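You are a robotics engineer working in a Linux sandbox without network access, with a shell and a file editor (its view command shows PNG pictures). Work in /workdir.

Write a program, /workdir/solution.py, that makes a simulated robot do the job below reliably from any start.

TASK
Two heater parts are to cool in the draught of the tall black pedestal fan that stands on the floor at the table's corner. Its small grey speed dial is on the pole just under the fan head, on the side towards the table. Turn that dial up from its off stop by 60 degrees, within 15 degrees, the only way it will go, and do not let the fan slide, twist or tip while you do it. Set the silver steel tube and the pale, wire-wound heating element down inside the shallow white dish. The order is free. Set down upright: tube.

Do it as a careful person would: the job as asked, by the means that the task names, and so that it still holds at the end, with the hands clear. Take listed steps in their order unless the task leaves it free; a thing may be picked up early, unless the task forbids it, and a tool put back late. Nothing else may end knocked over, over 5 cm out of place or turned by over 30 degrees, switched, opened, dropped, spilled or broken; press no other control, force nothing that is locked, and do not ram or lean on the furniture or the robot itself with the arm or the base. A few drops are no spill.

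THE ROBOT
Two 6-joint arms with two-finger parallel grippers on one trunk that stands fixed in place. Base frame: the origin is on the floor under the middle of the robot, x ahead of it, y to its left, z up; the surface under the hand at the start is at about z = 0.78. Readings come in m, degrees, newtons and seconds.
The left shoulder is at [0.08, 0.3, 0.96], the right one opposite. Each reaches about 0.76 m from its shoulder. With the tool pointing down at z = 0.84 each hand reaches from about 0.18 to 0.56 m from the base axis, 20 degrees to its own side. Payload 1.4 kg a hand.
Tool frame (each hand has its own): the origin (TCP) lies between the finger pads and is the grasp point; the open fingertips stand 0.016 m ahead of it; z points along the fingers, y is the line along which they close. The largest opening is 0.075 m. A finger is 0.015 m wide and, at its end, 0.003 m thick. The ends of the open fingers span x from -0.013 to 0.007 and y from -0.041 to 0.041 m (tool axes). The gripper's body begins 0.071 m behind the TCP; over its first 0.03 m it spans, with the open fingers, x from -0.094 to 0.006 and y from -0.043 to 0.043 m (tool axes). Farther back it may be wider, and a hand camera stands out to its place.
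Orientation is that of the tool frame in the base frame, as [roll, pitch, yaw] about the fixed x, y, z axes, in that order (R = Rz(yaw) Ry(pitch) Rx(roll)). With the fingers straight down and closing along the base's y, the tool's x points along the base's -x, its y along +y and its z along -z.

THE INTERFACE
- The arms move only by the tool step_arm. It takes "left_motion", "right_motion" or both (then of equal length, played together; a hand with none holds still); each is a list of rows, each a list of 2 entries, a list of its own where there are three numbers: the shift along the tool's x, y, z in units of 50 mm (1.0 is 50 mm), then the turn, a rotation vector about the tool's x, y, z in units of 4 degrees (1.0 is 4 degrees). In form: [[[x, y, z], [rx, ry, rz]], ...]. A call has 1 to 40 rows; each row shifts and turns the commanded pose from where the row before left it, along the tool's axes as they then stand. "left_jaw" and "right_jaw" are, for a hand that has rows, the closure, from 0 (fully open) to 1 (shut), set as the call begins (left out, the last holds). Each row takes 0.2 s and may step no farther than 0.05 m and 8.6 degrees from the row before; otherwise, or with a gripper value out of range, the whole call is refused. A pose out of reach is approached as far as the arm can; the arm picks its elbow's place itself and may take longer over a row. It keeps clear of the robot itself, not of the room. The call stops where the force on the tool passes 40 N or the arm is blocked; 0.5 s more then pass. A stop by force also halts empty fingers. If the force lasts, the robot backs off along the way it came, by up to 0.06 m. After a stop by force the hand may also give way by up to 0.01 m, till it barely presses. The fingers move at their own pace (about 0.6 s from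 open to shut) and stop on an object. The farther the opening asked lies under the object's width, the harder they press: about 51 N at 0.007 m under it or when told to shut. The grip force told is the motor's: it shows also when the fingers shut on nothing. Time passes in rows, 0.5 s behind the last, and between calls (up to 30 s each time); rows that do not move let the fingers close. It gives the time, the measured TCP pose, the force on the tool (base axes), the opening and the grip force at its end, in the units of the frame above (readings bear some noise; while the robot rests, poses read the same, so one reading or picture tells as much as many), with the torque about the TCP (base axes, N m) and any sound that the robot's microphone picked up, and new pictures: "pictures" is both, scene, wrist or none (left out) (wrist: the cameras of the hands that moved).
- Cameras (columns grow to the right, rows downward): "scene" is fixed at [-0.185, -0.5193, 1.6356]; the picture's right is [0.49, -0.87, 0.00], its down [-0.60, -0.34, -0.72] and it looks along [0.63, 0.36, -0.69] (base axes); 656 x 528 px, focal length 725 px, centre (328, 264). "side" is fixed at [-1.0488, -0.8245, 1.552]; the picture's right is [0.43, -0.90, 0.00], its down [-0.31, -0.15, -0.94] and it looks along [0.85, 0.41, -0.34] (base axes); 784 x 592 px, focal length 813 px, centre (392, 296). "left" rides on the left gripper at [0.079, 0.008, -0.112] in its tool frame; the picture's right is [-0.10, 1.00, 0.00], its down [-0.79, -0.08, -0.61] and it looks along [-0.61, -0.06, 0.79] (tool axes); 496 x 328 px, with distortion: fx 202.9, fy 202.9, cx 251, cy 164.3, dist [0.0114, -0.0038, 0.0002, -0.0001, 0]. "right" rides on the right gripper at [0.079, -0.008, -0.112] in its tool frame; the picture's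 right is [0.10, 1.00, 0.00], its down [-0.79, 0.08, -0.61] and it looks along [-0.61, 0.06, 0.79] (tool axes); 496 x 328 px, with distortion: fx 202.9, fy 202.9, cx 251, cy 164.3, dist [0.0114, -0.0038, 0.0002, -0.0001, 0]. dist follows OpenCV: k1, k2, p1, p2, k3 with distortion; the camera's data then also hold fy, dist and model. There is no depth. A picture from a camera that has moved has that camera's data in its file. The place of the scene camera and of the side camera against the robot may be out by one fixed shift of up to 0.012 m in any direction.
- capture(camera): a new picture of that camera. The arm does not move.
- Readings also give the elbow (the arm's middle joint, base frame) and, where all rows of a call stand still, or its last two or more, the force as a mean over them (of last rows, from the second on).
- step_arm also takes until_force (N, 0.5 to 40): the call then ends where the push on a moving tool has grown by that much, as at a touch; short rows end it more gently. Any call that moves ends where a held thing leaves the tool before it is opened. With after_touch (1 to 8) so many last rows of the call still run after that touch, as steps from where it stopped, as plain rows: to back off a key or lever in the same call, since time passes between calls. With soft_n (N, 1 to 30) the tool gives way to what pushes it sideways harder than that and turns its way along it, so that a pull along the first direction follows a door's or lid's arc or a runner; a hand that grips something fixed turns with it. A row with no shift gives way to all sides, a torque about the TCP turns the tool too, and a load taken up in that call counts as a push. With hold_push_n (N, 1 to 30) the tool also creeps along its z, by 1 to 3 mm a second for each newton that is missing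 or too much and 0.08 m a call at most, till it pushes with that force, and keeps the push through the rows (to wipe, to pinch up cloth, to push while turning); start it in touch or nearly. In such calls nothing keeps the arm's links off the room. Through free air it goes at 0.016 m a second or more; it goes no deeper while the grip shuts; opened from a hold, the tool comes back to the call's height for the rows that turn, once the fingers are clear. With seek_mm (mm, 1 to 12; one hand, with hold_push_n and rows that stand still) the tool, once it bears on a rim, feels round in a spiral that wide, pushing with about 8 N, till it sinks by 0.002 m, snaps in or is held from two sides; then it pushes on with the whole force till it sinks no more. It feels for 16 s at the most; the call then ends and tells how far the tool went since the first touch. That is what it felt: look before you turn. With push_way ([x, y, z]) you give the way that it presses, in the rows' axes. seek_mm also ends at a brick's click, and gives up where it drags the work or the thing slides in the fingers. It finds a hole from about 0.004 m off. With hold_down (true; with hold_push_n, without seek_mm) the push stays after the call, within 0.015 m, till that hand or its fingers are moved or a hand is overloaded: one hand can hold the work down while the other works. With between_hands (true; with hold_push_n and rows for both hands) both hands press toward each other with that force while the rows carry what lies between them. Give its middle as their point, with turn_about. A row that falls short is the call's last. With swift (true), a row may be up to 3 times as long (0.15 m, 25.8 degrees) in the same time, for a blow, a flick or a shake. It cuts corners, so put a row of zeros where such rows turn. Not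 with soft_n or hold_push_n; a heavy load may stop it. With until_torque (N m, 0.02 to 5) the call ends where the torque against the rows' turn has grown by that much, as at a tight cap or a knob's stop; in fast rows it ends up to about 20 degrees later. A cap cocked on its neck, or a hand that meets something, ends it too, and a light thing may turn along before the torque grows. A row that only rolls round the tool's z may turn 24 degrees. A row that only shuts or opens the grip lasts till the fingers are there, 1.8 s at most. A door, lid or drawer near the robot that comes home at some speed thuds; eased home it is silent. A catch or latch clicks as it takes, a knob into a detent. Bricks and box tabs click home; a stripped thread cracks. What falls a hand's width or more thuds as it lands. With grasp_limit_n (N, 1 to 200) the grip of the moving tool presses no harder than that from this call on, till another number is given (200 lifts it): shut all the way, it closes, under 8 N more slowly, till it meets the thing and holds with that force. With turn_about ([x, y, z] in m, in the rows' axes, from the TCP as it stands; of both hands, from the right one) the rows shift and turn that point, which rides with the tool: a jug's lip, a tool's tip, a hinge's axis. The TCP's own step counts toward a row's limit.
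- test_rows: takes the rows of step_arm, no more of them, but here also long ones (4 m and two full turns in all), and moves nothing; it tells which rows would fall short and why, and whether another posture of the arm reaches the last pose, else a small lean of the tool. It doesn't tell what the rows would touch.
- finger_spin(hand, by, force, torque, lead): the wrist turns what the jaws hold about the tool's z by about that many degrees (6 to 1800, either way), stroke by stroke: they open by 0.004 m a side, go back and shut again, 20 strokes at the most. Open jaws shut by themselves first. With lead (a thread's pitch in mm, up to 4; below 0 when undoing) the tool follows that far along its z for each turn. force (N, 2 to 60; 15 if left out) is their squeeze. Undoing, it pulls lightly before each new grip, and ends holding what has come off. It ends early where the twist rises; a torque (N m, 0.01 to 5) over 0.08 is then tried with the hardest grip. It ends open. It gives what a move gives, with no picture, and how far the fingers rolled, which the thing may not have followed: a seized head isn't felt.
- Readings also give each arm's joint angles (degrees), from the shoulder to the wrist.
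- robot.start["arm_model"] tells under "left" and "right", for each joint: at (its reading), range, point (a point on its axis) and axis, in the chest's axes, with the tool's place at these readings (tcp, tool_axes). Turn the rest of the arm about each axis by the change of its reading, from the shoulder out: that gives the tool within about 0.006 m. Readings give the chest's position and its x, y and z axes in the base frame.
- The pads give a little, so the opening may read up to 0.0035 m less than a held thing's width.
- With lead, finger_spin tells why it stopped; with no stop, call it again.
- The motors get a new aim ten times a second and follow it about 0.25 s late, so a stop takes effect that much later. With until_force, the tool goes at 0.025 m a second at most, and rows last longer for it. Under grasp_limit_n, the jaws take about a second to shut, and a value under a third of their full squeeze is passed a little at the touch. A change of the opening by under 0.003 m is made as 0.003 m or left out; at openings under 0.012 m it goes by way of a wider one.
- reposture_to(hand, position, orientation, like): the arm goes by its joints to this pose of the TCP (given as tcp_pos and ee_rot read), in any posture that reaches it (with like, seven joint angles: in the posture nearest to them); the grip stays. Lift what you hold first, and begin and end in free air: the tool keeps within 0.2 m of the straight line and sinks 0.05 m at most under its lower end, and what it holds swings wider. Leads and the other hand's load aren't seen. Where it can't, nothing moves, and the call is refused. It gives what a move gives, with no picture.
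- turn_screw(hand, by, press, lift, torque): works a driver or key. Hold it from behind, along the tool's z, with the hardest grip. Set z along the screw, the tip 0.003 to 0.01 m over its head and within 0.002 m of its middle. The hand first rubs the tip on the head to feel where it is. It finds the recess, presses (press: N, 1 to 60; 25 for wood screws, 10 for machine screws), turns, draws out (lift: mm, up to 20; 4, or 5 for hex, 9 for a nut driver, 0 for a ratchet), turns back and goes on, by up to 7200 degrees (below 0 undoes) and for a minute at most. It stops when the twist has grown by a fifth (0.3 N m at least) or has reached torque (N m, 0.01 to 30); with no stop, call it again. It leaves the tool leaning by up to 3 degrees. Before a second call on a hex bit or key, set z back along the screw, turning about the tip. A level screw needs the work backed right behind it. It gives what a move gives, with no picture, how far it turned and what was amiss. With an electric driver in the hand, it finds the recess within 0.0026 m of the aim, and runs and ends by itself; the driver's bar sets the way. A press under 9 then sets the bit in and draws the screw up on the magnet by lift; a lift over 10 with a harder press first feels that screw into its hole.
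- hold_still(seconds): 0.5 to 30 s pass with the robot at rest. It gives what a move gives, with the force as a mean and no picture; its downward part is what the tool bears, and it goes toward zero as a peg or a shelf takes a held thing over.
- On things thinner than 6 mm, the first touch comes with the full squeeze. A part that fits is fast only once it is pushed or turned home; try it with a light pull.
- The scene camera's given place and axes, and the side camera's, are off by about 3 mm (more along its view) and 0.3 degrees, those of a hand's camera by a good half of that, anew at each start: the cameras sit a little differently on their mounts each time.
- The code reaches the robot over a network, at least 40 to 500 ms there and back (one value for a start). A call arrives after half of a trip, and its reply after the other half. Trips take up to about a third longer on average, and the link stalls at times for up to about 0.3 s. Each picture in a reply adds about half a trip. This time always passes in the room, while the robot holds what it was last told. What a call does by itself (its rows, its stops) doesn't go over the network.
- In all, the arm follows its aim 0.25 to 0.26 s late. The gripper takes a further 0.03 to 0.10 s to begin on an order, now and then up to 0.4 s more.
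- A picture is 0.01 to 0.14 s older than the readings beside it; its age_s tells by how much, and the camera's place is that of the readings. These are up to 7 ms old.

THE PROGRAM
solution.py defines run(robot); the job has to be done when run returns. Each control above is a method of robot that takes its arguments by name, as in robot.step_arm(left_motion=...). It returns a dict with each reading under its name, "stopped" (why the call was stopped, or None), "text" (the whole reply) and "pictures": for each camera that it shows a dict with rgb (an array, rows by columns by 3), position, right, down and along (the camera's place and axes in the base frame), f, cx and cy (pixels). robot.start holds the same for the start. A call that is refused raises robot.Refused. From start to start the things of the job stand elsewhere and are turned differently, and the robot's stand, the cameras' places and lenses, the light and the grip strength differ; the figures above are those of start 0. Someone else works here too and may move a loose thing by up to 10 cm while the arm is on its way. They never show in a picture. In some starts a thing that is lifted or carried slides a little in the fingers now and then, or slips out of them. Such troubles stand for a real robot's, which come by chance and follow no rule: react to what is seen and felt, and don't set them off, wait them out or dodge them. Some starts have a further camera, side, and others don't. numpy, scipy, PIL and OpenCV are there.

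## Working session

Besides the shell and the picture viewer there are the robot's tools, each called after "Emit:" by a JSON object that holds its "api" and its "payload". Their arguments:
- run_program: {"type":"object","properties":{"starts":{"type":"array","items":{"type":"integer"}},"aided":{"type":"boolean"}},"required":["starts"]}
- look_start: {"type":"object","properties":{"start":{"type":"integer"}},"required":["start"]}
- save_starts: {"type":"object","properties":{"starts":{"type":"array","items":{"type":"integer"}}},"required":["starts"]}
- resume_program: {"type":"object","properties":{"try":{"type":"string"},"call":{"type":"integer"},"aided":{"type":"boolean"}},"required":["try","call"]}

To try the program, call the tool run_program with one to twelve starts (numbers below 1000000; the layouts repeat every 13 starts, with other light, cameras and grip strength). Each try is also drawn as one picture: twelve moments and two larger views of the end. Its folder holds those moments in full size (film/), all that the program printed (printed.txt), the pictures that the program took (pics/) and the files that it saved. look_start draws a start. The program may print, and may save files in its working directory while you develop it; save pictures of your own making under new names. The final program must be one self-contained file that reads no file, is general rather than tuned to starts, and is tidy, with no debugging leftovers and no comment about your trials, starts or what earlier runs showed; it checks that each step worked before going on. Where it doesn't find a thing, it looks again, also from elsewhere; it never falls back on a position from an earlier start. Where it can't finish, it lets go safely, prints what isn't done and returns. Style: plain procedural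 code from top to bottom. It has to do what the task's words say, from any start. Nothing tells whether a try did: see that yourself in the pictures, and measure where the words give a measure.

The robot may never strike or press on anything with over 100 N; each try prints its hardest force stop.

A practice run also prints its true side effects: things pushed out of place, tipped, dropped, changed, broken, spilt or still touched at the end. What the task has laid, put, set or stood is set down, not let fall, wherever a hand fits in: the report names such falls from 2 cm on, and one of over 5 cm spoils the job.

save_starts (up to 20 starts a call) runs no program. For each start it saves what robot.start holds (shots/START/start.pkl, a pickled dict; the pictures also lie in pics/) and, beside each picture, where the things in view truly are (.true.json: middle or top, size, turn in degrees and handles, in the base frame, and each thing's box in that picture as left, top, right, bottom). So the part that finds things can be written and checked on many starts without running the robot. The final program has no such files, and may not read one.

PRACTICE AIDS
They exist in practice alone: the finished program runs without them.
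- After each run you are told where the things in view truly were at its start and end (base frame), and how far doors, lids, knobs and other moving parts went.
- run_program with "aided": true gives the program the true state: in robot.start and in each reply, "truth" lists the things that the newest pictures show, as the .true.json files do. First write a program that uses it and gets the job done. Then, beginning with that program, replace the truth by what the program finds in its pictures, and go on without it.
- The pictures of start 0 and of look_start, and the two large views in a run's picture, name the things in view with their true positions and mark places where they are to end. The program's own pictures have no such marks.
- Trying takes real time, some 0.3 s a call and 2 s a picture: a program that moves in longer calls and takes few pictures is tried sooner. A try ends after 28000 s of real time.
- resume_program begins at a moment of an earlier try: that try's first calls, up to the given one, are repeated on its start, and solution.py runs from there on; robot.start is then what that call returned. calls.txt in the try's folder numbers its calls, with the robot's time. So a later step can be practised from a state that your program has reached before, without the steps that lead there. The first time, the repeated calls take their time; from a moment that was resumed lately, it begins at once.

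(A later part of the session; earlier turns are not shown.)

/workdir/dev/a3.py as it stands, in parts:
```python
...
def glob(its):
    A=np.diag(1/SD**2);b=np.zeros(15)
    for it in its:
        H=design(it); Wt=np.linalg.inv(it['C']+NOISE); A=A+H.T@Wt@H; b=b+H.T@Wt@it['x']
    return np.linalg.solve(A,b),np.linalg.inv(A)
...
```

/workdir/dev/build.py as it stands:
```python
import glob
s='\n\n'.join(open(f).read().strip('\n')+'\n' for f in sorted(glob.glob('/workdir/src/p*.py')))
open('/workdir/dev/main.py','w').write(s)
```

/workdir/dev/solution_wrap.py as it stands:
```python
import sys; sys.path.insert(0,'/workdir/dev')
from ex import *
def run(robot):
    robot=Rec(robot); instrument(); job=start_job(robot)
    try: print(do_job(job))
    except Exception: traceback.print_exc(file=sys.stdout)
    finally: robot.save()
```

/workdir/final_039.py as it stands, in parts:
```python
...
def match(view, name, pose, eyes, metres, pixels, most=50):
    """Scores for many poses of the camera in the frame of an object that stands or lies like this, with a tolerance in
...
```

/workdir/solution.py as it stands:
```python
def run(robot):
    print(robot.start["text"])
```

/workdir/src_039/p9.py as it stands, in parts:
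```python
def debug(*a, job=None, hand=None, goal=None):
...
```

Emit:
{"api": "resume_program", "payload": {"try": "039_start83", "call": 47}}

```text
start 83: the program ran to its end; ended at 201 s after 0 calls; force stops 0; side effects: element back is still touched; picture: runs/042_start83/film.png
truly, at the start (base frame, m): second line fan speed dial middle [0.773, 0.31, 0.955], turned to 0.0 degrees (shut 0.0, open 180.0); returned heating element middle [0.595, -0.252, 0.795], turned 42.0 degrees; counting dish top [0.755, -0.187, 0.784], turned -105.0 degrees; sample heater tube middle [0.451, -0.307, 0.827], turned -74.0 degrees; counting dish middle [0.755, -0.187, 0.797], turned -105.0 degrees
truly, at the end (base frame, m): second line fan speed dial middle [0.773, 0.31, 0.955], turned to 0.0 degrees (shut 0.0, open 180.0); returned heating element middle [0.747, -0.215, 0.844], turned -4.0 degrees; counting dish top [0.755, -0.187, 0.784], turned -105.0 degrees; sample heater tube middle [0.451, -0.307, 0.827], turned -74.0 degrees; counting dish middle [0.755, -0.187, 0.797], turned -105.0 degrees; second line fan head middle [0.841, 0.193, 1.17], turned to 0.1 degrees (shut -12.0, open 16.0)
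truly, parts that move: second line fan speed dial turns from 0 (shut) to 180 (open) degrees: 0 at the start, 0 to 0 on the way, 0 at the end; second line fan head turns from -12 (shut) to 16 (open) degrees: 0.1 at the start, 0.1 to 0.1 on the way, 0.1 at the end
t: 200.6
left_tcp_pos: [0.4279, 0.333, 1.1308]
left_ee_rot: [162.8, 44.5, 163.9]
left_contact_force: [0.6, -0.1, -0.1]
left_ft_torque: [-0.03, 0.01, 0.04]
left_width: 0.0749
left_finger_force: 0.1
left_joint angles: [-1.6, -5.9, 0.0, 85.6, 53.4, 94.5, -12.6]
left_elbow: [0.0531, 0.3, 1.2231]
right_tcp_pos: [0.7294, -0.2151, 0.8416]
right_ee_rot: [-176.8, 49.7, -179.5]
right_contact_force: [-1.3, -1.0, 0.4]
right_ft_torque: [-0.01, 0.02, 0.07]
right_width: 0.0304
right_finger_force: 21.9
right_joint angles: [9.3, 72.0, 0.0, 34.1, 24.9, 99.9, 5.8]
right_elbow: [0.3281, -0.256, 1.042]
right joints allow a turn about the tool's z of: [110.0, -120.0]
chest position: [-0.0, 0.0001, 0.9599]
chest axes: [[1.0, 0.0, 0.0], [0.0, 1.0, 0.0], [0.0, 0.0, 1.0]]
```

Emit:
{"api": "resume_program", "payload": {"try": "039_start83", "call": 48}}

```text
start 83: the program ran to its end; ended at 202 s after 0 calls; force stops 0; side effects: element back is still touched; picture: runs/043_start83/film.png
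truly, at the start (base frame, m): second line fan speed dial middle [0.773, 0.31, 0.955], turned to 0.0 degrees (shut 0.0, open 180.0); returned heating element middle [0.595, -0.252, 0.795], turned 42.0 degrees; counting dish top [0.755, -0.187, 0.784], turned -105.0 degrees; sample heater tube middle [0.451, -0.307, 0.827], turned -74.0 degrees; counting dish middle [0.755, -0.187, 0.797], turned -105.0 degrees
truly, at the end (base frame, m): second line fan speed dial middle [0.773, 0.31, 0.955], turned to 0.0 degrees (shut 0.0, open 180.0); returned heating element middle [0.746, -0.215, 0.845], turned -4.0 degrees; counting dish top [0.755, -0.187, 0.784], turned -105.0 degrees; sample heater tube middle [0.451, -0.307, 0.827], turned -74.0 degrees; counting dish middle [0.755, -0.187, 0.797], turned -105.0 degrees; second line fan head middle [0.841, 0.193, 1.17], turned to 0.1 degrees (shut -12.0, open 16.0)
truly, parts that move: second line fan speed dial turns from 0 (shut) to 180 (open) degrees: 0 at the start, 0 to 0 on the way, 0 at the end; second line fan head turns from -12 (shut) to 16 (open) degrees: 0.1 at the start, 0.1 to 0.1 on the way, 0.1 at the end
t: 201.6
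left_tcp_pos: [0.4279, 0.333, 1.1308]
left_ee_rot: [162.8, 44.5, 163.9]
left_contact_force: [0.5, -0.1, -0.2]
left_ft_torque: [-0.03, 0.01, 0.04]
left_width: 0.0749
left_finger_force: 0.1
left_joint angles: [-1.6, -5.9, 0.0, 85.6, 53.4, 94.5, -12.6]
left_elbow: [0.0531, 0.3, 1.2231]
right_tcp_pos: [0.729, -0.2152, 0.8434]
right_ee_rot: [-176.7, 49.3, -179.4]
right_contact_force: [-7.6, -2.0, -0.5]
right_ft_torque: [0.0, -0.08, 0.05]
right_width: 0.0304
right_finger_force: 21.9
right_joint angles: [9.3, 72.5, 0.0, 32.5, 26.4, 99.9, 5.7]
right_elbow: [0.3281, -0.256, 1.039]
right joints allow a turn about the tool's z of: [110.0, -120.0]
chest position: [-0.0, 0.0001, 0.9599]
chest axes: [[1.0, 0.0, 0.0], [0.0, 1.0, 0.0], [0.0, 0.0, 1.0]]
```

```bash
cd /workdir; cp final_039.py solution.py; python - <<'E'
import glob,re,numpy as np
seqs=[]
for f in sorted(glob.glob('runs/0*_start*/debug.txt')):
    if int(f[5:8])<17: continue
    cur=[]
    for l in open(f):
        if l.startswith('down'):
            m=re.match(r'down (-?\d+) t ([\d.]+) (.*?) F \[(.*?)\] w ([\d.]+) .*off \[(.*?)\] ([\d.]+)',l)
            if not m: print('??',l); continue
            F=[float(a) for a in m[4].split(',')]; off=[float(a) for a in m[6].split()]
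            cur.append((int(m[1]),off[2],F[2],np.hypot(*off[:2]),float(m[5]),np.hypot(*F[:2])))
        elif cur:
            seqs.append((f,cur)); cur=[]
print(len(seqs))
for f,c in seqs:
    print(f[5:-10],'T' if c[0][4]>0.034 else 'E',' | '.join(f'{a}>{h:.0f} F{fz:.1f}' for a,h,fz,xy,w,fx in c[-4:]), ' maxfree Fz %.1f'%max([x[2] for x in c[:-2]]+[-9]), 'xy %.1f'%max(x[3] for x in c))
E
```

```text
132
017_start21 E 27>26 F0.9 | 17>16 F1.8 | 7>3 F-0.6 | -6>-0 F2.8  maxfree Fz 1.8 xy 3.0
017_start21 T 18>17 F2.0 | 8>9 F0.5 | 0>-0 F3.8 | -9>-1 F5.3  maxfree Fz 2.0 xy 1.0
017_start22 E 30>27 F0.7 | 18>22 F1.1 | 13>7 F0.2 | -2>4 F0.6  maxfree Fz 1.6 xy 2.4
017_start22 T 19>18 F1.7 | 9>9 F2.0 | 0>1 F1.0 | -8>-0 F3.1  maxfree Fz 2.0 xy 4.6
017_start23 E 17>17 F1.3 | 8>7 F2.3 | -2>-0 F2.5 | -9>-1 F4.8  maxfree Fz 2.3 xy 3.2
017_start23 T 16>16 F0.8 | 7>8 F1.8 | -1>0 F1.6 | -9>0 F5.2  maxfree Fz 2.2 xy 4.0
017_start24 E 21>20 F1.5 | 11>12 F1.6 | 3>4 F2.7 | -5>2 F5.9  maxfree Fz 2.4 xy 1.7
017_start24 E 26>27 F1.3 | 18>21 F1.2 | 12>19 F2.6 | 10>18 F2.9  maxfree Fz 1.3 xy 6.9
017_start24 T 18>18 F-0.1 | 9>7 F0.8 | -2>-1 F0.8 | -10>-0 F4.3  maxfree Fz 1.7 xy 3.1
017_start25 T 14>18 F1.6 | 9>6 F1.1 | -3>0 F2.5 | -9>-0 F2.4  maxfree Fz 1.6 xy 2.7
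017_start25 E 25>21 F0.3 | 12>17 F0.7 | 8>4 F1.2 | -5>-0 F0.6  maxfree Fz 0.7 xy 2.7
017_start26 E 19>13 F0.1 | 4>8 F-0.3 | -1>1 F1.3 | -8>-1 F4.8  maxfree Fz 1.6 xy 2.9
017_start26 T 18>14 F0.9 | 5>7 F0.7 | -2>1 F1.8 | -8>0 F3.8  maxfree Fz 1.9 xy 1.5
017_start27 E 17>17 F0.8 | 8>6 F0.7 | -3>2 F3.3 | -7>1 F9.6  maxfree Fz 1.4 xy 4.1
017_start27 E 23>24 F1.5 | 15>16 F0.5 | 7>5 F0.8 | -4>4 F0.7  maxfree Fz 1.5 xy 5.1
017_start27 T 16>16 F0.0 | 7>7 F1.1 | -2>0 F0.7 | -8>-1 F1.8  maxfree Fz 1.6 xy 3.6
017_start28 E 16>17 F1.4 | 8>7 F1.5 | -2>-2 F1.2 | -11>-3 F5.0  maxfree Fz 2.2 xy 1.9
017_start28 T 21>21 F0.9 | 12>13 F1.9 | 4>3 F1.9 | -6>-0 F3.6  maxfree Fz 3.0 xy 2.7
017_start29 E 19>19 F1.2 | 10>9 F1.3 | 0>3 F2.0 | -6>-1 F3.0  maxfree Fz 1.3 xy 1.5
017_start29 T 17>17 F2.1 | 8>5 F0.3 | -4>-0 F2.8 | -9>-1 F3.4  maxfree Fz 2.1 xy 5.4
017_start30 E 16>16 F1.4 | 7>9 F1.4 | 0>0 F0.8 | -9>0 F3.7  maxfree Fz 1.4 xy 3.5
017_start30 T 21>16 F0.4 | 7>9 F0.8 | 0>0 F0.5 | -9>-0 F2.3  maxfree Fz 1.8 xy 5.7
017_start31 E 20>20 F1.2 | 11>11 F1.2 | 2>2 F1.2 | -7>0 F4.7  maxfree Fz 1.6 xy 2.0
017_start31 E 8>12 F1.1 | 3>7 F2.3 | -2>-1 F1.5 | -10>-1 F3.6  maxfree Fz 2.3 xy 3.4
017_start31 T 16>18 F1.4 | 9>9 F0.8 | 0>3 F1.4 | -6>-0 F2.8  maxfree Fz 1.6 xy 2.1
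017_start32 E 18>17 F0.7 | 8>7 F2.3 | -2>1 F2.6 | -8>1 F3.7  maxfree Fz 2.3 xy 2.2
017_start32 T 17>20 F0.3 | 11>13 F2.7 | 4>0 F0.6 | -9>-0 F1.4  maxfree Fz 2.7 xy 2.6
018_start21 E 17>19 F2.2 | 10>10 F1.5 | 1>2 F2.6 | -7>-1 F3.1  maxfree Fz 2.6 xy 3.1
018_start21 E 23>16 F-0.7 | 7>12 F1.1 | 3>1 F0.2 | -8>-0 F4.7  maxfree Fz 3.2 xy 3.2
018_start21 T 16>18 F0.8 | 9>9 F1.9 | 0>0 F1.8 | -9>0 F5.5  maxfree Fz 1.9 xy 4.9
019_start26 E 24>28 F1.2 | 19>16 F1.7 | 7>7 F2.7 | -2>3 F1.8  maxfree Fz 2.5 xy 2.5
019_start26 T 17>17 F1.5 | 8>9 F0.9 | 0>-0 F1.0 | -9>-1 F3.6  maxfree Fz 1.5 xy 2.1
020_start26 E 17>19 F1.4 | 10>9 F1.4 | 0>2 F2.0 | -7>0 F5.8  maxfree Fz 4.1 xy 3.2
020_start26 E 19>18 F1.2 | 9>10 F1.3 | 1>3 F2.9 | -6>2 F5.6  maxfree Fz 1.8 xy 2.9
020_start26 E 16>18 F1.6 | 8>7 F1.4 | -2>2 F3.9 | -7>1 F7.0  maxfree Fz 1.6 xy 2.0
020_start26 T 14>16 F0.7 | 7>7 F0.3 | -2>0 F4.6 | -8>-1 F7.0  maxfree Fz 2.0 xy 2.3
021_start33 E 8>16 F1.0 | 7>6 F0.3 | -3>-0 F1.2 | -9>0 F3.9  maxfree Fz 1.3 xy 3.7
021_start33 T 17>16 F1.1 | 6>6 F2.5 | -3>0 F1.6 | -9>-1 F3.2  maxfree Fz 2.5 xy 2.9
021_start34 E 36>32 F-1.6 | 23>24 F-0.6 | 15>22 F3.8 | 13>22 F5.5  maxfree Fz 0.8 xy 2.7
021_start34 T 16>13 F1.0 | 4>6 F0.9 | -3>0 F1.8 | -9>0 F4.8  maxfree Fz 2.0 xy 3.3
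021_start35 E 21>20 F1.7 | 11>12 F0.3 | 3>1 F-0.1 | -8>-2 F3.0  maxfree Fz 1.7 xy 1.5
021_start35 T 15>17 F1.2 | 8>8 F1.8 | -1>0 F1.6 | -9>-0 F3.6  maxfree Fz 2.0 xy 4.5
021_start36 E 18>18 F1.6 | 9>9 F1.7 | 0>1 F1.3 | -8>0 F5.0  maxfree Fz 2.3 xy 2.1
021_start36 T 18>19 F2.0 | 10>9 F-0.2 | 0>0 F2.3 | -9>-0 F6.6  maxfree Fz 2.2 xy 1.5
021_start37 E 16>17 F1.8 | 8>6 F1.0 | -3>-0 F1.8 | -9>-0 F2.7  maxfree Fz 1.8 xy 3.5
021_start37 T 25>26 F1.2 | 17>14 F1.1 | 5>5 F1.0 | -4>3 F1.6  maxfree Fz 1.2 xy 3.1
021_start38 T 45>42 F0.5 | 33>36 F2.4 | 27>36 F0.9 | 27>36 F1.1  maxfree Fz 2.4 xy 6.4
021_start38 E 15>10 F0.9 | 1>8 F0.4 | -1>-0 F1.6 | -9>-0 F1.9  maxfree Fz 1.3 xy 4.0
021_start39 E 21>24 F1.2 | 15>14 F1.5 | 5>10 F3.1 | 1>8 F4.8  maxfree Fz 1.5 xy 2.8
021_start39 T 16>17 F1.6 | 8>8 F0.4 | -1>0 F2.5 | -9>-1 F4.0  maxfree Fz 1.6 xy 2.0
021_start40 E 45>56 F7.1 | 45>52 F10.4  maxfree Fz -9.0 xy 4.4
021_start40 E 26>24 F0.0 | 15>17 F1.7 | 8>13 F1.8 | 4>13 F2.0  maxfree Fz 1.7 xy 4.1
021_start40 T 19>14 F0.5 | 5>7 F2.2 | -2>-2 F1.5 | -11>-2 F2.5  maxfree Fz 2.2 xy 2.3
021_start41 E 16>12 F0.9 | 3>8 F1.4 | -1>-2 F0.4 | -11>-2 F2.6  maxfree Fz 1.4 xy 3.2
021_start41 T 20>23 F1.3 | 14>16 F1.4 | 7>3 F0.9 | -6>0 F3.1  maxfree Fz 1.9 xy 4.1
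021_start42 E 22>22 F0.8 | 13>13 F1.2 | 4>3 F1.6 | -6>-0 F4.1  maxfree Fz 1.6 xy 1.9
021_start42 T 19>18 F1.9 | 9>9 F2.0 | 0>-0 F1.7 | -9>-0 F2.3  maxfree Fz 2.3 xy 3.4
021_start43 E 17>17 F0.4 | 8>10 F0.2 | 1>1 F2.3 | -8>-0 F1.8  maxfree Fz 1.1 xy 6.5
021_start43 T 18>17 F0.3 | 8>10 F2.0 | 0>-2 F1.2 | -11>-2 F2.6  maxfree Fz 2.0 xy 2.4
021_start44 E 20>21 F0.3 | 12>11 F0.8 | 2>2 F1.2 | -7>-0 F4.4  maxfree Fz 1.7 xy 2.4
021_start44 E 25>20 F1.5 | 11>9 F1.7 | 0>4 F1.2 | -5>-1 F2.6  maxfree Fz 1.7 xy 2.5
021_start44 T 15>20 F1.5 | 11>9 F0.2 | 0>3 F0.5 | -6>-0 F1.5  maxfree Fz 1.5 xy 2.1
024_start46 T 22>22 F1.0 | 13>13 F1.4 | 4>3 F2.1 | -6>0 F4.9  maxfree Fz 2.1 xy 4.2
024_start46 T 13>15 F1.1 | 6>9 F1.5 | 0>1 F1.4 | -8>1 F1.7  maxfree Fz 1.5 xy 4.6
025_start13 E 9>8 F1.7 | -1>2 F0.1 | -7>-2 F3.3 | -11>-3 F7.0  maxfree Fz 1.7 xy 3.6
025_start14 E 30>30 F1.2 | 21>23 F2.2 | 14>19 F7.5 | 10>19 F13.0  maxfree Fz 2.2 xy 1.6
025_start14 E 22>28 F1.8 | 19>19 F1.6 | 10>5 F0.7 | -4>3 F-0.1  maxfree Fz 1.8 xy 2.8
025_start15 E 12>18 F2.3 | 9>7 F1.3 | -2>-2 F0.9 | -11>-3 F3.7  maxfree Fz 2.3 xy 2.5
025_start16 E 14>17 F0.1 | 8>8 F2.3 | -1>0 F2.6 | -9>0 F5.0  maxfree Fz 2.3 xy 2.0
025_start17 E 27>26 F0.4 | 17>14 F0.5 | 5>8 F2.0 | -1>4 F2.4  maxfree Fz 1.8 xy 2.9
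025_start18 E 20>20 F1.7 | 11>11 F1.1 | 2>3 F1.4 | -6>1 F4.8  maxfree Fz 1.8 xy 1.3
025_start18 E 21>23 F0.3 | 14>13 F0.4 | 4>4 F2.4 | -5>0 F2.8  maxfree Fz 1.9 xy 2.5
025_start18 E 15>19 F1.7 | 10>10 F1.6 | 1>1 F2.9 | -8>-0 F3.7  maxfree Fz 1.7 xy 2.4
025_start19 E 14>17 F0.9 | 8>6 F1.5 | -3>2 F2.1 | -7>0 F3.6  maxfree Fz 1.5 xy 3.8
025_start20 E 10>15 F2.8 | 6>6 F1.6 | -3>0 F1.3 | -9>0 F4.0  maxfree Fz 2.8 xy 5.0
025_start21 E 20>18 F1.1 | 8>8 F1.0 | -1>2 F2.4 | -7>1 F5.1  maxfree Fz 1.6 xy 1.7
025_start22 E 17>20 F1.6 | 11>11 F1.3 | 2>3 F1.8 | -6>-1 F2.4  maxfree Fz 1.6 xy 1.5
025_start23 E 18>18 F1.4 | 8>7 F1.9 | -2>0 F1.9 | -9>-1 F5.1  maxfree Fz 1.9 xy 2.7
025_start24 E 18>18 F1.4 | 9>9 F1.4 | 0>0 F1.7 | -9>-0 F3.8  maxfree Fz 2.3 xy 2.2
026_start13 E 19>20 F0.8 | 11>11 F1.3 | 2>2 F1.4 | -7>-2 F3.0  maxfree Fz 1.3 xy 2.1
026_start13 T 18>20 F1.5 | 11>11 F2.7 | 2>1 F1.1 | -8>-1 F6.6  maxfree Fz 2.7 xy 1.9
026_start13 T 18>18 F0.3 | 9>9 F1.3 | 0>3 F2.4 | -6>3 F4.7  maxfree Fz 1.3 xy 2.1
026_start14 E 19>19 F1.0 | 10>8 F1.4 | 0>1 F1.1 | -8>-2 F8.5  maxfree Fz 2.4 xy 1.9
026_start14 E 28>25 F0.7 | 16>12 F-0.5 | 3>2 F1.2 | -7>1 F1.9  maxfree Fz 0.7 xy 3.9
026_start14 T 19>20 F1.4 | 11>11 F0.8 | 2>3 F2.9 | -6>1 F8.9  maxfree Fz 2.3 xy 1.5
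026_start14 T 16>16 F1.8 | 7>9 F0.9 | 0>2 F2.0 | -7>1 F4.4  maxfree Fz 1.8 xy 3.1
026_start15 E 18>10 F0.9 | 1>8 F0.8 | -1>-0 F1.7 | -9>-2 F5.6  maxfree Fz 1.0 xy 2.8
026_start15 E 16>18 F1.1 | 9>5 F0.0 | -4>1 F0.8 | -8>-0 F6.2  maxfree Fz 1.5 xy 3.0
026_start16 E 20>21 F0.7 | 12>10 F0.5 | 1>-0 F0.7 | -9>-1 F4.9  maxfree Fz 1.4 xy 1.7
026_start16 T 22>22 F-0.3 | 13>12 F-0.8 | 2>4 F-1.2 | -5>0 F2.9  maxfree Fz 0.8 xy 3.2
026_start16 T 21>21 F-0.3 | 12>12 F-1.6 | 3>3 F-0.3 | -6>-0 F2.6  maxfree Fz -0.3 xy 2.3
026_start17 E 19>18 F2.8 | 9>9 F0.9 | 0>4 F2.3 | -5>3 F3.5  maxfree Fz 2.8 xy 3.8
026_start17 T 12>12 F0.9 | 3>4 F0.0 | -5>-0 F7.2 | -9>-1 F14.6  maxfree Fz 1.5 xy 1.7
026_start17 T 25>28 F0.9 | 19>16 F0.6 | 7>4 F0.8 | -5>1 F2.2  maxfree Fz 2.0 xy 3.0
026_start19 T 21>20 F0.6 | 11>12 F1.9 | 3>2 F0.4 | -7>0 F7.9  maxfree Fz 1.9 xy 1.8
026_start19 E 15>18 F1.9 | 9>7 F1.4 | -2>-1 F0.8 | -10>-1 F3.4  maxfree Fz 1.9 xy 1.9
026_start19 T 18>18 F1.2 | 9>10 F2.3 | 0>2 F2.4 | -8>1 F4.7  maxfree Fz 2.3 xy 3.9
026_start20 E 16>16 F1.9 | 7>9 F3.1 | 0>-0 F1.3 | -9>-0 F3.0  maxfree Fz 3.1 xy 3.2
026_start20 T 17>20 F1.7 | 11>11 F1.3 | 2>1 F2.1 | -8>-1 F3.9  maxfree Fz 1.7 xy 2.7
026_start20 T 19>20 F0.9 | 11>11 F1.7 | 2>2 F2.9 | -7>2 F1.3  maxfree Fz 1.7 xy 3.0
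026_start21 E 16>16 F0.9 | 7>9 F2.3 | 0>5 F3.8 | -4>1 F5.4  maxfree Fz 2.3 xy 3.2
026_start21 T 11>17 F1.0 | 8>9 F1.1 | 0>3 F2.1 | -6>2 F4.0  maxfree Fz 3.0 xy 2.5
026_start22 E 14>16 F0.5 | 7>8 F1.0 | -1>0 F1.6 | -8>-2 F2.8  maxfree Fz 1.0 xy 1.8
026_start22 T 19>20 F1.4 | 11>12 F0.5 | 3>1 F1.0 | -8>-0 F7.5  maxfree Fz 1.8 xy 1.6
026_start22 T 18>18 F2.2 | 9>9 F1.2 | 0>0 F1.9 | -9>-0 F3.5  maxfree Fz 2.2 xy 3.3
026_start23 E 14>17 F1.4 | 8>4 F-0.9 | -4>0 F3.6 | -9>0 F4.0  maxfree Fz 1.4 xy 3.5
026_start23 T 17>16 F0.9 | 7>8 F1.1 | -1>1 F1.8 | -8>1 F3.6  maxfree Fz 2.2 xy 4.6
026_start24 E 24>25 F0.9 | 16>15 F1.0 | 6>13 F3.3 | 4>12 F2.9  maxfree Fz 1.2 xy 5.4
026_start24 T 17>17 F1.6 | 8>8 F1.7 | -1>1 F0.8 | -8>1 F3.7  maxfree Fz 2.3 xy 3.3
026_start25 T 29>29 F0.6 | 20>20 F2.1 | 11>16 F2.4 | 7>16 F8.2  maxfree Fz 2.2 xy 2.1
026_start25 E 24>26 F2.0 | 17>13 F0.2 | 4>4 F1.4 | -5>2 F0.6  maxfree Fz 2.0 xy 3.9
026_start25 T 13>17 F0.4 | 8>8 F1.5 | -1>2 F2.2 | -7>2 F3.0  maxfree Fz 1.7 xy 3.9
027_start15 E 17>15 F0.4 | 6>10 F1.3 | 1>-1 F1.1 | -10>-2 F3.4  maxfree Fz 2.0 xy 2.9
027_start15 T 19>20 F1.8 | 11>11 F1.7 | 2>1 F1.9 | -8>-1 F8.2  maxfree Fz 2.9 xy 2.3
027_start15 T 11>12 F1.6 | 3>3 F0.8 | -6>-1 F2.9 | -10>-2 F4.8  maxfree Fz 1.6 xy 3.5
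027_start16 E 20>20 F0.9 | 11>12 F1.2 | 3>0 F0.3 | -9>-1 F2.8  maxfree Fz 1.2 xy 1.4
027_start16 T 18>14 F-0.7 | 4>12 F0.9 | 3>1 F1.7 | -8>0 F2.6  maxfree Fz 0.9 xy 2.3
027_start26 E 20>20 F1.5 | 11>11 F1.8 | 2>4 F1.0 | -5>2 F4.0  maxfree Fz 1.8 xy 2.9
027_start26 T 11>11 F1.1 | 2>2 F0.6 | -7>-3 F4.8 | -12>-4 F11.9  maxfree Fz 2.0 xy 0.9
027_start26 T 18>17 F1.4 | 8>8 F1.8 | -1>1 F2.3 | -8>1 F2.5  maxfree Fz 2.5 xy 4.1
027_start27 E 18>19 F1.9 | 10>11 F1.5 | 2>-0 F0.9 | -9>-2 F6.7  maxfree Fz 1.9 xy 2.2
027_start27 E 16>16 F1.1 | 7>8 F0.4 | -1>2 F1.9 | -8>0 F3.2  maxfree Fz 1.2 xy 4.1
027_start27 T 18>15 F0.0 | 6>9 F1.1 | 0>1 F2.6 | -8>-3 F7.3  maxfree Fz 1.5 xy 2.7
027_start27 T 23>21 F0.4 | 12>18 F0.8 | 10>4 F1.1 | -5>2 F1.8  maxfree Fz 0.9 xy 3.0
027_start28 E 21>22 F0.9 | 13>15 F0.6 | 6>6 F1.0 | -3>4 F2.0  maxfree Fz 1.4 xy 2.2
027_start29 E 16>18 F0.4 | 9>8 F1.4 | -1>-0 F1.6 | -9>-1 F3.5  maxfree Fz 1.4 xy 1.5
027_start29 T 17>18 F1.0 | 9>9 F0.6 | 0>-0 F1.0 | -9>-1 F6.1  maxfree Fz 2.1 xy 0.9
027_start29 T 18>18 F1.6 | 9>10 F1.2 | 1>2 F2.5 | -7>2 F4.0  maxfree Fz 3.1 xy 4.3
029_start58 E 16>14 F1.0 | 5>7 F0.6 | -2>1 F2.1 | -8>0 F4.3  maxfree Fz 1.0 xy 2.4
029_start58 T 14>14 F-0.2 | 5>9 F2.5 | 0>0 F1.8 | -9>0 F5.4  maxfree Fz 2.5 xy 4.6
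029_start60 E 25>27 F0.4 | 18>21 F1.2 | 12>20 F5.8 | 11>20 F5.2  maxfree Fz 1.2 xy 2.8
029_start60 T 17>16 F1.5 | 7>6 F-0.2 | -3>-0 F1.1 | -9>-1 F5.0  maxfree Fz 1.5 xy 2.1
```

```bash
cd /workdir; cat src/p5.py; sed -n 1,200p src/p1.py
```

```text
# ---------------------------------------------------------------- choosing the grips and the spots
# A step takes a part to the dish, or to a spot on the bench where it can be gripped better. There a toppled tube may be
# laid on its side, and an element that has rolled over is set on an edge, from which it tips on to its next face.
# Eight numbers from -1 to 1 choose how: the tool's tilt, the grip's place along the part, the side that the tool comes
# from, the spot's x, y and yaw, the sidestep and the skew.

PART_WIDTH = {"element": 0.028, "tube": 2 * TUBE_RADIUS}
TAKE_ROOM, LEAVE_ROOM, HOVER, GRIP_FORCE = 0.028, 0.02, 0.07, 25
MARGINS = {"fan": (0.012, 0.05), "bench": (0.005, 0.035), "dish": (0.002, 0.025), "element": (0.004, 0.035),
           "tube": (0.005, 0.04)}


def grip_of(name, goal, pose, choice):
    """The tool's pose in the frame of a part that stands or lies like this."""
    tilt, along, side = 70 * choice[..., 0], choice[..., 1:2], 180 * choice[..., 2]
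    if name == "element":
        height = 0.029 if goal == "edge" else 0.022
        return frame(turn(Z, 180 * np.round(side / 180)) @ turn(Y, 180 - tilt), 0.03 * along * X + height * Z)
    if toppled(name, pose):
        way = np.where(side < 0, -1, 1)
        return frame(turn(Z, -90 * way) @ turn(Y, 180 - way * (90 + tilt)), (0.052 + 0.035 * along) * Z + 0.004 * Y)
    return frame(turn(Z, side) @ turn(Y, 180 - tilt), (0.064 + 0.018 * along) * Z)


def open_grip(job, name, goal, pose, choice):
    """The tool's pose in the part's frame before the jaws shut, and their opening. A fallen part may lie against
    something: they then come down off its middle and draw it away. One that lies crosswise far out can only be taken
    askew, to be brought nearer."""
    grip, opening = grip_of(name, goal, pose, choice), PART_WIDTH[name] + TAKE_ROOM
    sidestep = 0.02 if toppled(name, pose) else 0.01 * (name == "element" and name in job["fallen"])
    if goal == "nearer":
        grip[..., :3, :3], opening = turn(Y if name == "tube" else Z, 45 * choice[..., 7]) @ grip[..., :3, :3], FULL_OPENING
    return grip @ shift(sidestep * choice[..., 6:7] * Y), opening


def spot_of(job, name, goal, choice):
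    x, y, yaw = np.moveaxis(choice[..., 3:6], -1, 0)
    if goal == "dish":
        return place(job, goal) @ flat(0.07 * x, 0.05 * y, 180 * yaw, DISH_FLOOR)
    spot = place(job, "bench") @ flat(0.35 + 0.27 * x, 0.1 * y - 0.18, 180 * yaw, 0)
    return spot @ {"bench": np.eye(4), "side": lying(name), "nearer": lying(name), "edge": ON_EDGE}[goal]


def backed(pose, metres):
    """The tool drawn back from a pose: between straight up and along its fingers, or along them if one is underneath."""
    return shift(metres * unit(Z * (np.abs(pose[..., 2:3, 1]) < 0.6) - pose[..., :3, 2])) @ pose


def strains(job, hand, steps, choices):
    """For each row of choices, how tight each of its margins is: 0 is ample, 1 is the least that will do."""
    def strain(margin, least, ample):
        return np.maximum(ample - margin, 0) / (ample - least)

    def room_from(other, centres, radii):
        return gap(object_obstacles(other, np.eye(4), 0), carry(inverse(where[other]), centres), radii)

    where, rows = {name: place(job, name) for name in job["known"]}, []
    for index, ((name, goal), choice) in enumerate(zip(steps, np.swapaxes(choices, 0, 1))):
        in_hand, others = index == 0 and name == job["held"], [other for other in where if other != name]
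        grip = job["grip"] if in_hand else grip_of(name, goal, where[name], choice)
        spot, balls = spot_of(job, name, goal, choice), thing_balls(name)
        start, jaws = open_grip(job, name, goal, where[name], choice)
        ends = [(spot @ grip, PART_WIDTH[name] + LEAVE_ROOM, 0.05)] + [(where[name] @ start, jaws, 0.07)] * (not in_hand)
        for pose, opening, back in ends:
            poses = np.array([pose, shift(HOVER * Z) @ pose, backed(pose, back)])
            q, margin = reach_margin(job, hand, poses)
            between_jaws = beads([0, -opening / 2, 0.01, 0.003], [0, opening / 2, 0.01, 0.003], 7)
            centres, radii = body_balls(hand, q, opening, between_jaws)
            fingertips = np.linalg.norm(centres - poses[..., None, :3, 3], axis=-1, keepdims=True) < 0.045
            rows += [strain(margin.min(0), 5, 35), strain(gap(own_body(job, hand), centres, radii).min(0), 0, 0.04)]
            for other in others:
                points = centres + 0.025 * Z * fingertips if other == "bench" else centres
                rows.append(strain(room_from(other, points, radii).min(0), *MARGINS[other]))
        if goal == "nearer" and not in_hand:
            way_in = np.array([backed(where[name] @ start, back) for back in (0, 0.012, 0.024)])
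            fingers = hand_balls(hand, jaws)
            rows.append(strain(room_from(name, carry(way_in, fingers[:, :3]), fingers[:, 3]).min(0), 0, 0.015))
        for other in [other for other in others if other in THINGS and other != goal]:
            rows.append(strain(room_from(other, carry(spot, balls[:, :3]), balls[:, 3]), *MARGINS[other]))
        walls = wall_gap(inverse(where["dish"]) @ spot, name)
        rows.append(strain(walls, 0.004, 0.028) if goal == "dish" else strain(-walls, 0, 0.05))
        rows += [0.7 * np.abs(choice[:, 1]), 0.8 * np.abs(choice[:, 6])]
        where[name] = spot @ inverse(ON_EDGE) @ shift(2 * ELEMENT_HALF * Y) if goal == "edge" else spot
    return np.transpose(rows)


def choose(job, hand, steps, seed=None, rounds=50):
    """Breed the best choices for these steps. Returns their cost, their tightest strain, and themselves."""
    rng = job["rng"]
    brood = rng.uniform(-1, 1, (600, len(steps), 8)) if seed is None else seed[None]
    pool, costs = brood[:0], np.zeros(0)
    for niche in np.linspace(0.9 if seed is None else 0, -0.3, rounds):
        pool, costs = np.concatenate([pool, brood]), np.r_[costs, (strains(job, hand, steps, brood) ** 3).sum(1)]
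        pool, costs = pool[np.argsort(costs)[:200]], np.sort(costs)[:200]
        outdone = np.tril(np.abs(pool[:, None] - pool).max((2, 3)) < niche, -1).any(1)
        pool, costs = pool[~outdone][:24], costs[~outdone][:24]
        parents = np.where(rng.random((200, len(steps))) < 0.15, *rng.integers(len(pool), size=(2, 200, 1)))
        sizes = np.exp(rng.uniform(-4, 0.3, (200, len(steps), 1))) * (rng.random((200, len(steps), 8)) < 0.4)
        brood = pool[parents, np.arange(len(steps))] + sizes * rng.normal(size=sizes.shape)
        brood[..., 2::3] = (brood[..., 2::3] + 1) % 2 - 1
        brood = brood.clip(-1, 1)
    return costs[0], strains(job, hand, steps, pool[:1]).max(), pool[0]


def plan_roll(job, hand):
    steps = [("element", "edge"), ("element", "dish")]
    _, tightest, choices = choose(job, hand, steps)
    debug("roll", round(tightest, 2), choices.round(2).tolist())
    return (steps, choices) if tightest < 1.1 else None


def plan_steps(job, hand, parts):
    """The steps and choices that get these parts, or else one of them, into the dish with the most room; None if there
    is too little."""
    direct = [[(name, "dish") for name in order] for order in sorted({tuple(parts), tuple(parts[::-1])})]
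    stages = [(name, "bench") for name in parts] + [(name, "side") for name in parts if toppled(name, place(job, name))]
    plans = []
    for starts in ([[]], [[stage] for stage in stages], [[(name, "nearer")] for name in parts if name in job["fallen"]]):
        for steps in [start + rest for start in starts for rest in direct]:
            cost, tightest, choices = choose(job, hand, steps)
            debug("plan", steps, round(cost, 2), round(tightest, 2), choices.round(2).tolist())
            plans.append((cost + 0.8 * len(steps) + 0.3 * (steps[-1][0] == "element"), tightest, steps, choices))
        cost, tightest, steps, choices = min(plans, key=lambda plan: plan[0] + 5 * (plan[1] > 1))
        if tightest < 0.85:
            break
    if tightest < 1.1:
        return steps, choices
    return None if len(parts) == 1 else plan_steps(job, hand, parts[:1]) or plan_steps(job, hand, parts[1:])
"""Set the tube and the heating element down in the dish, and turn the fan's dial up by 60 degrees.

Edge models of the bench, the fan and the loose things are fitted to the pictures together with the errors of the arms
and the cameras. Every move is planned round what has been found, and every step is checked by sight or by feel.
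"""
import numpy as np
import cv2
from scipy.sparse import csr_matrix
from scipy.sparse.csgraph import dijkstra
from scipy.spatial import cKDTree
from scipy.spatial.transform import Rotation

# ---------------------------------------------------------------- geometry

X, Y, Z = np.eye(3)
TABLE_Z = 0.78


def turn(axis, angle):
    """Rotation matrices about a unit axis; the angle (degrees) may be an array."""
    a = np.radians(np.asarray(angle, float))[..., None, None]
    k = np.cross(np.eye(3), axis)
    return np.eye(3) + np.sin(a) * k + (1 - np.cos(a)) * (k @ k)


def frame(rot, pos):
    rot, pos = np.asarray(rot, float), np.asarray(pos, float)
    out = np.zeros(np.broadcast_shapes(rot.shape[:-2], pos.shape[:-1]) + (4, 4))
    out[..., :3, :3], out[..., :3, 3], out[..., 3, 3] = rot, pos, 1
    return out


def shift(pos):
    return frame(np.eye(3), pos)


def flat(x, y, yaw, z=TABLE_Z):
    """The frame of something that stands on a level surface."""
    return frame(turn(Z, yaw), np.stack(np.broadcast_arrays(x, y, z), -1))


def inverse(pose):
    rot = np.swapaxes(pose[..., :3, :3], -1, -2)
    return frame(rot, -(rot @ pose[..., :3, 3:])[..., 0])


def carry(pose, points):
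    return points @ np.swapaxes(pose[..., :3, :3], -1, -2) + pose[..., None, :3, 3]


def rotvec(rot):
    return Rotation.from_matrix(rot).as_rotvec()


def rotmat(vec):
    return Rotation.from_rotvec(vec).as_matrix()


def yaw_of(pose):
    return np.degrees(np.arctan2(pose[..., 1, 0], pose[..., 0, 0]))


def unit(v):
    return v / np.maximum(np.linalg.norm(v, axis=-1, keepdims=True), 1e-12)


def between(a, b, s):
    """Poses at the fractions s of the straight way from a to b."""
    s = np.asarray(s, float)[:, None]
    vec = rotvec(a[:3, :3].T @ b[:3, :3])
    return frame(a[:3, :3] @ rotmat(s * vec), a[:3, 3] + s * (b[:3, 3] - a[:3, 3]))


def apart(a, b):
    """Distance (m) and angle (degrees) between poses."""
    cos = ((a[..., :3, :3] * b[..., :3, :3]).sum((-1, -2)) - 1) / 2
    return np.linalg.norm(a[..., :3, 3] - b[..., :3, 3], axis=-1), np.degrees(np.arccos(np.clip(cos, -1, 1)))


def near(a, b, metres, degrees):
    distance, angle = apart(a, b)
    return distance < metres and angle < degrees


def combos(*values):
    return [g.ravel() for g in np.meshgrid(*values, indexing="ij")]


# ---------------------------------------------------------------- the arms

HANDS = ("right", "left")
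SIDE = {"right": -1, "left": 1}
UPPER_ARM, FOREARM, FOREARM_OFFSET, WRIST_LINK = 0.264, 0.245, 0.06, 0.074
WRIST_TO_TCP = np.array([0.044, 0, 0.1663])
JOINT_LOW = np.array([-145, -88, 14, -88, -88, -118.0])
JOINT_HIGH = np.array([145, 118, 175, 88, 88, 118.0])
FULL_OPENING = 0.075


def arm_base(hand):
    return np.array([0.06, 0.3 * SIDE[hand], 0.96])


def link_frames(hand, q):
    """Frames of upper arm, forearm, wrist link and tool for joint angles q (the right arm's signs)."""
    q = np.moveaxis(np.asarray(q, float), -1, 0)
    upper = frame(turn(Z, q[0]), arm_base(hand)) @ frame(turn(Y, q[1]), 0.02 * X)
    fore = upper @ frame(turn(Y, q[2]), UPPER_ARM * Z)
    wrist = fore @ frame(turn(Y, q[3]), FOREARM * Z - FOREARM_OFFSET * X) @ shift(WRIST_LINK * Z)
    tool = wrist @ frame(turn(X, q[4]) @ turn(Z, q[5]), 0 * Z) @ shift(WRIST_TO_TCP)
    return upper, fore, wrist, tool


def joint_margin(q):
    """How many degrees the joints keep from their limits, from a tight fold, and from having the wrist over the
    shoulder, where the arm would swing round (below 0: out of reach)."""
    upper, fore, wrist = np.moveaxis(np.radians(np.cumsum(q[..., 1:4], -1)), -1, 0)
    out = UPPER_ARM * np.sin(upper) + FOREARM * np.sin(fore) - FOREARM_OFFSET * np.cos(fore) + WRIST_LINK * np.sin(wrist)
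    fold = np.maximum(q[..., 1] + 15, 140 - q[..., 2])
    return np.min([np.minimum(q - JOINT_LOW, JOINT_HIGH - q).min(-1), fold, 400 * (out - 0.06)], 0)


def solve_joints(hand, pose):
    """The joint angles for tool poses."""
    rot = pose[..., :3, :3]
    w = pose[..., :3, 3] - rot @ WRIST_TO_TCP - arm_base(hand)
    q1 = np.degrees(np.arctan2(w[..., 1], w[..., 0]))
    m = turn(Z, -q1) @ rot
    pitch = np.arctan2(m[..., 0, 2], m[..., 2, 2])
    out = np.hypot(w[..., 0], w[..., 1]) - 0.02 - WRIST_LINK * np.sin(pitch)
    up = w[..., 2] - WRIST_LINK * np.cos(pitch)
    fore = np.hypot(FOREARM, FOREARM_OFFSET)
    bend = np.arccos(np.clip((out ** 2 + up ** 2 - UPPER_ARM ** 2 - fore ** 2) / (2 * UPPER_ARM * fore), -1, 1))
    q2 = np.arctan2(out, up) - np.arctan2(fore * np.sin(bend), UPPER_ARM + fore * np.cos(bend))
    q3 = bend + np.arctan2(FOREARM_OFFSET, FOREARM)
    q4 = (pitch - q2 - q3 + np.pi) % (2 * np.pi) - np.pi
    return np.degrees(np.stack([np.radians(q1), q2, q3, q4, -np.arcsin(np.clip(m[..., 1, 2], -1, 1)),
                                np.arctan2(m[..., 1, 0], m[..., 1, 1])], -1))


def beads(a, b, n):
    return np.linspace(np.array(a, float), np.array(b, float), n)


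def hand_balls(hand, opening):
    """Balls (x, y, z, radius) in the tool frame that cover the gripper."""
    balls = [beads([-0.044, 0, -0.1, 0.034], [-0.044, 0, -0.166, 0.036], 3),
             beads([0.0, 0.008 * SIDE[hand], -0.12, 0.009], [0.06, 0.008 * SIDE[hand], -0.124, 0.009], 4),
             [[0.087, 0.008 * SIDE[hand], -0.122, 0.018]]]
    for s in (-1, 1):
        y = opening / 2
        balls += [beads([-0.005, s * 0.031, -0.076, 0.015], [-0.082, s * 0.031, -0.076, 0.015], 4),
                  beads([-0.003, s * (y + 0.012), -0.066, 0.013], [-0.082, s * (y + 0.012), -0.066, 0.013], 4),
                  beads([0.003, s * (y + 0.001), 0.013, 0.003], [-0.002, s * (y + 0.009), -0.046, 0.01], 7),
                  beads([-0.006, s * (y + 0.001), 0.011, 0.003], [-0.058, s * (y + 0.009), -0.048, 0.01], 7)]
    return np.vstack(balls + [[[-0.005, 0, -0.076, 0.015], [-0.082, 0, -0.076, 0.015]]])


LINK_BALLS = (beads([0, 0, 0.05, 0.045], [0, 0, UPPER_ARM, 0.052], 5),
              beads([-FOREARM_OFFSET, 0, 0.03, 0.05], [-FOREARM_OFFSET, 0, FOREARM, 0.042], 6),
              np.array([[-0.03, 0, -0.05, 0.036], [-0.04, 0, 0, 0.036], [-0.07, 0, 0, 0.038]]))


def body_balls(hand, q, opening, load=None):
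    """Centres and radii of the balls that cover an arm, its gripper and its load."""
    tool_balls = hand_balls(hand, opening) if load is None else np.vstack([hand_balls(hand, opening), load])
    parts = LINK_BALLS + (tool_balls,)
    centres = [carry(f, b[:, :3]) for f, b in zip(link_frames(hand, q), parts)]
    return np.concatenate(centres, -2), np.concatenate([b[:, 3] for b in parts])


# ---------------------------------------------------------------- obstacles: (shape, frame, half sizes, extra room)

DIAL_Z, DIAL_OUT, DIAL_RADIUS, DIAL_HALF = 0.955, 0.049, 0.0137, 0.0048
POLE_RADIUS, HEAD_Z, CAGE_OUT, CAGE_RADIUS = 0.0167, 1.171, 0.2, 0.29
TUBE_RADIUS, FOOT_RADIUS, TUBE_HEIGHT = 0.0177, 0.0195, 0.0955
ELEMENT_HALF = np.array([0.05, 0.0155, 0.0155])
BENCH_WIDTH, POST = 0.367, ([0.078, -0.36, 0], [0.122, -0.315, 1.2])
END_FOR_END = frame(turn(Y, 180), TUBE_HEIGHT * Z)
ON_EDGE = frame(turn(X, -57), ELEMENT_HALF * Y) @ shift(-ELEMENT_HALF * Y)
DISH_HALF, DISH_HEIGHT, DISH_WALL, DISH_FLOOR = np.array([0.095, 0.075]), 0.034, 0.0095, 0.004


def block(pose, low, high, room=0.0):
    low, high = np.array(low, float), np.array(high, float)
    return "block", pose @ shift((low + high) / 2), (high - low) / 2, room


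def rod(pose, radius, low, high, room=0.0):
    return "rod", pose @ shift((low + high) / 2 * Z), np.array([radius, radius, (high - low) / 2]), room


def object_obstacles(name, pose, room):
    """The fan's frame is on the floor under the pole, with x the way that it blows. The bench's is at the corner of its
    top, with x along the edge that faces the fan. A loose thing's is in the middle of its underside."""
    if name == "fan":
        head = pose @ frame(turn(Y, 90), HEAD_Z * Z)
        cage = "cage", *rod(head, CAGE_RADIUS, CAGE_OUT - 0.08, CAGE_OUT + 0.08, room)[1:]
        return [rod(pose, POLE_RADIUS, 0, HEAD_Z, room), block(pose, [-0.02, -0.02, 0.91], [0.02, 0.02, 1.0], room + 0.01),
                rod(head, 0.0675, -0.115, 0.12, room), cage]
```

```bash
cd /workdir; cat dev/ex.py | head -80; cd dev; python build.py; cp solution_wrap.py ../solution.py
```

```text
import sys; sys.path.insert(0,'/workdir/dev')
from tv import *
import traceback
class Rec:
    """logs calls, and the belief after each look"""
    def __init__(s,robot):
        s.r=robot; s.start=robot.start; s.Refused=robot.Refused; s.log=[('start',{},robot.start)]; s.looks=[]
    def __getattr__(s,n):
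        f=getattr(s.r,n)
        def g(**k):
            r=f(**k); s.log.append((n,k,r)); return r
        return g
    def save(s):
        pickle.dump(s.log,open('log.pkl','wb')); pickle.dump(s.looks,open('looks.pkl','wb'))
def instrument(nodside=False):
    study0=main.study
    def study(job,views,wanted=()):
        R=job['robot']; before={k:v for k,v in job.items() if k not in('robot','reply')}; before=pickle.loads(pickle.dumps(before))
        out=study0(job,views,wanted); st=job['belief'][0]
        R.looks.append(dict(call=len(R.log)-1,before=before,state=st,known=list(job['known']),held=job['held'],wanted=list(wanted),seen=out))
        T=truth(job['reply'].get('truth',[])); s=''
        for k in THINGS:
            if k in T and k in job['known']:
                c=carry(place(job,k),np.array([[0,0,{'tube':.0475,'element':.0155,'dish':.017}[k]]]))[0]
                s+=' %s %s'%(k[:2],((c-T[k]['centre'])*1000).round().astype(int).tolist())
        debug('LOOK',len(R.looks)-1,'call',len(R.log)-1,'t',job['reply']['t'],'seen',[n[:2] for n in out],s)
        return out
    main.study=study
def resume_job(robot,run,look):
    """robot: Rec. job as it was after the given look of an earlier try (resume at that look's call)"""
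    L=pickle.load(open(f'/workdir/runs/{run}/log.pkl','rb')); k=pickle.load(open(f'/workdir/runs/{run}/looks.pkl','rb'))[look]
    now=robot.start; robot.start=L[0][2]; job=start_job(robot); job.update(k['before']); job['reply']=now
    robot.log=[L[0],('resume',{},now)]
    return job,k
def inject_drop(job,share_tube=0.7):
    """rehearsal only: open the jaws once in the middle of a carry"""
    rng=np.random.default_rng(int(job['reply']['pictures']['right']['rgb'].sum())%100000)
    todo={'name':'tube' if rng.random()<share_tube else 'element','f':rng.uniform(.15,1.1)}
    follow0=main.follow
    def follow(job,hand,poses,speed=0.1,**o):
        if job['held']==todo['name'] and job['held'] and len(poses)>=30:
            todo['name']=None; i=int(min(todo['f'],1)*len(poses)); debug('INJECT',job['held'],todo['f'])
            follow0(job,hand,poses[:max(i-3,1)],speed)
            follow0(job,hand,poses[max(i-3,1):i+4],speed,opening=0.058); set_jaws(job,hand,0,4); return 'dropped'
        return follow0(job,hand,poses,speed,**o)
    main.follow=follow
```

Emit:
{"api": "run_program", "payload": {"starts": [83]}}

```text
start 83: the program ran to its end; ended at 380 s after 107 calls; force stops 0; side effects: none; picture: runs/044_start83/film.png
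truly, at the start (base frame, m): second line fan speed dial middle [0.773, 0.31, 0.955], turned to 0.0 degrees (shut 0.0, open 180.0); returned heating element middle [0.595, -0.252, 0.795], turned 42.0 degrees; counting dish top [0.755, -0.187, 0.784], turned -105.0 degrees; sample heater tube middle [0.451, -0.307, 0.827], turned -74.0 degrees; counting dish middle [0.755, -0.187, 0.797], turned -105.0 degrees
truly, at the end (base frame, m): second line fan speed dial middle [0.773, 0.31, 0.955], turned to 60.0 degrees (shut 0.0, open 180.0); returned heating element middle [0.592, -0.311, 0.795], turned 42.0 degrees; counting dish top [0.755, -0.187, 0.784], turned -105.0 degrees; sample heater tube middle [0.733, -0.221, 0.831], turned -12.0 degrees; counting dish middle [0.755, -0.187, 0.797], turned -105.0 degrees
truly, parts that move: second line fan speed dial turns from 0 (shut) to 180 (open) degrees: 0 at the start, 0 to 60 on the way, 60 at the end; second line fan head turns from -12 (shut) to 16 (open) degrees: 0.1 at the start, 0.1 to 0.9 on the way, 0.9 at the end; second line fan rotor turns from 0 (shut) to 360 (open) degrees: -0 at the start, -0 to 289383 on the way, 289383 at the end
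['the element is not set down in the dish']
```

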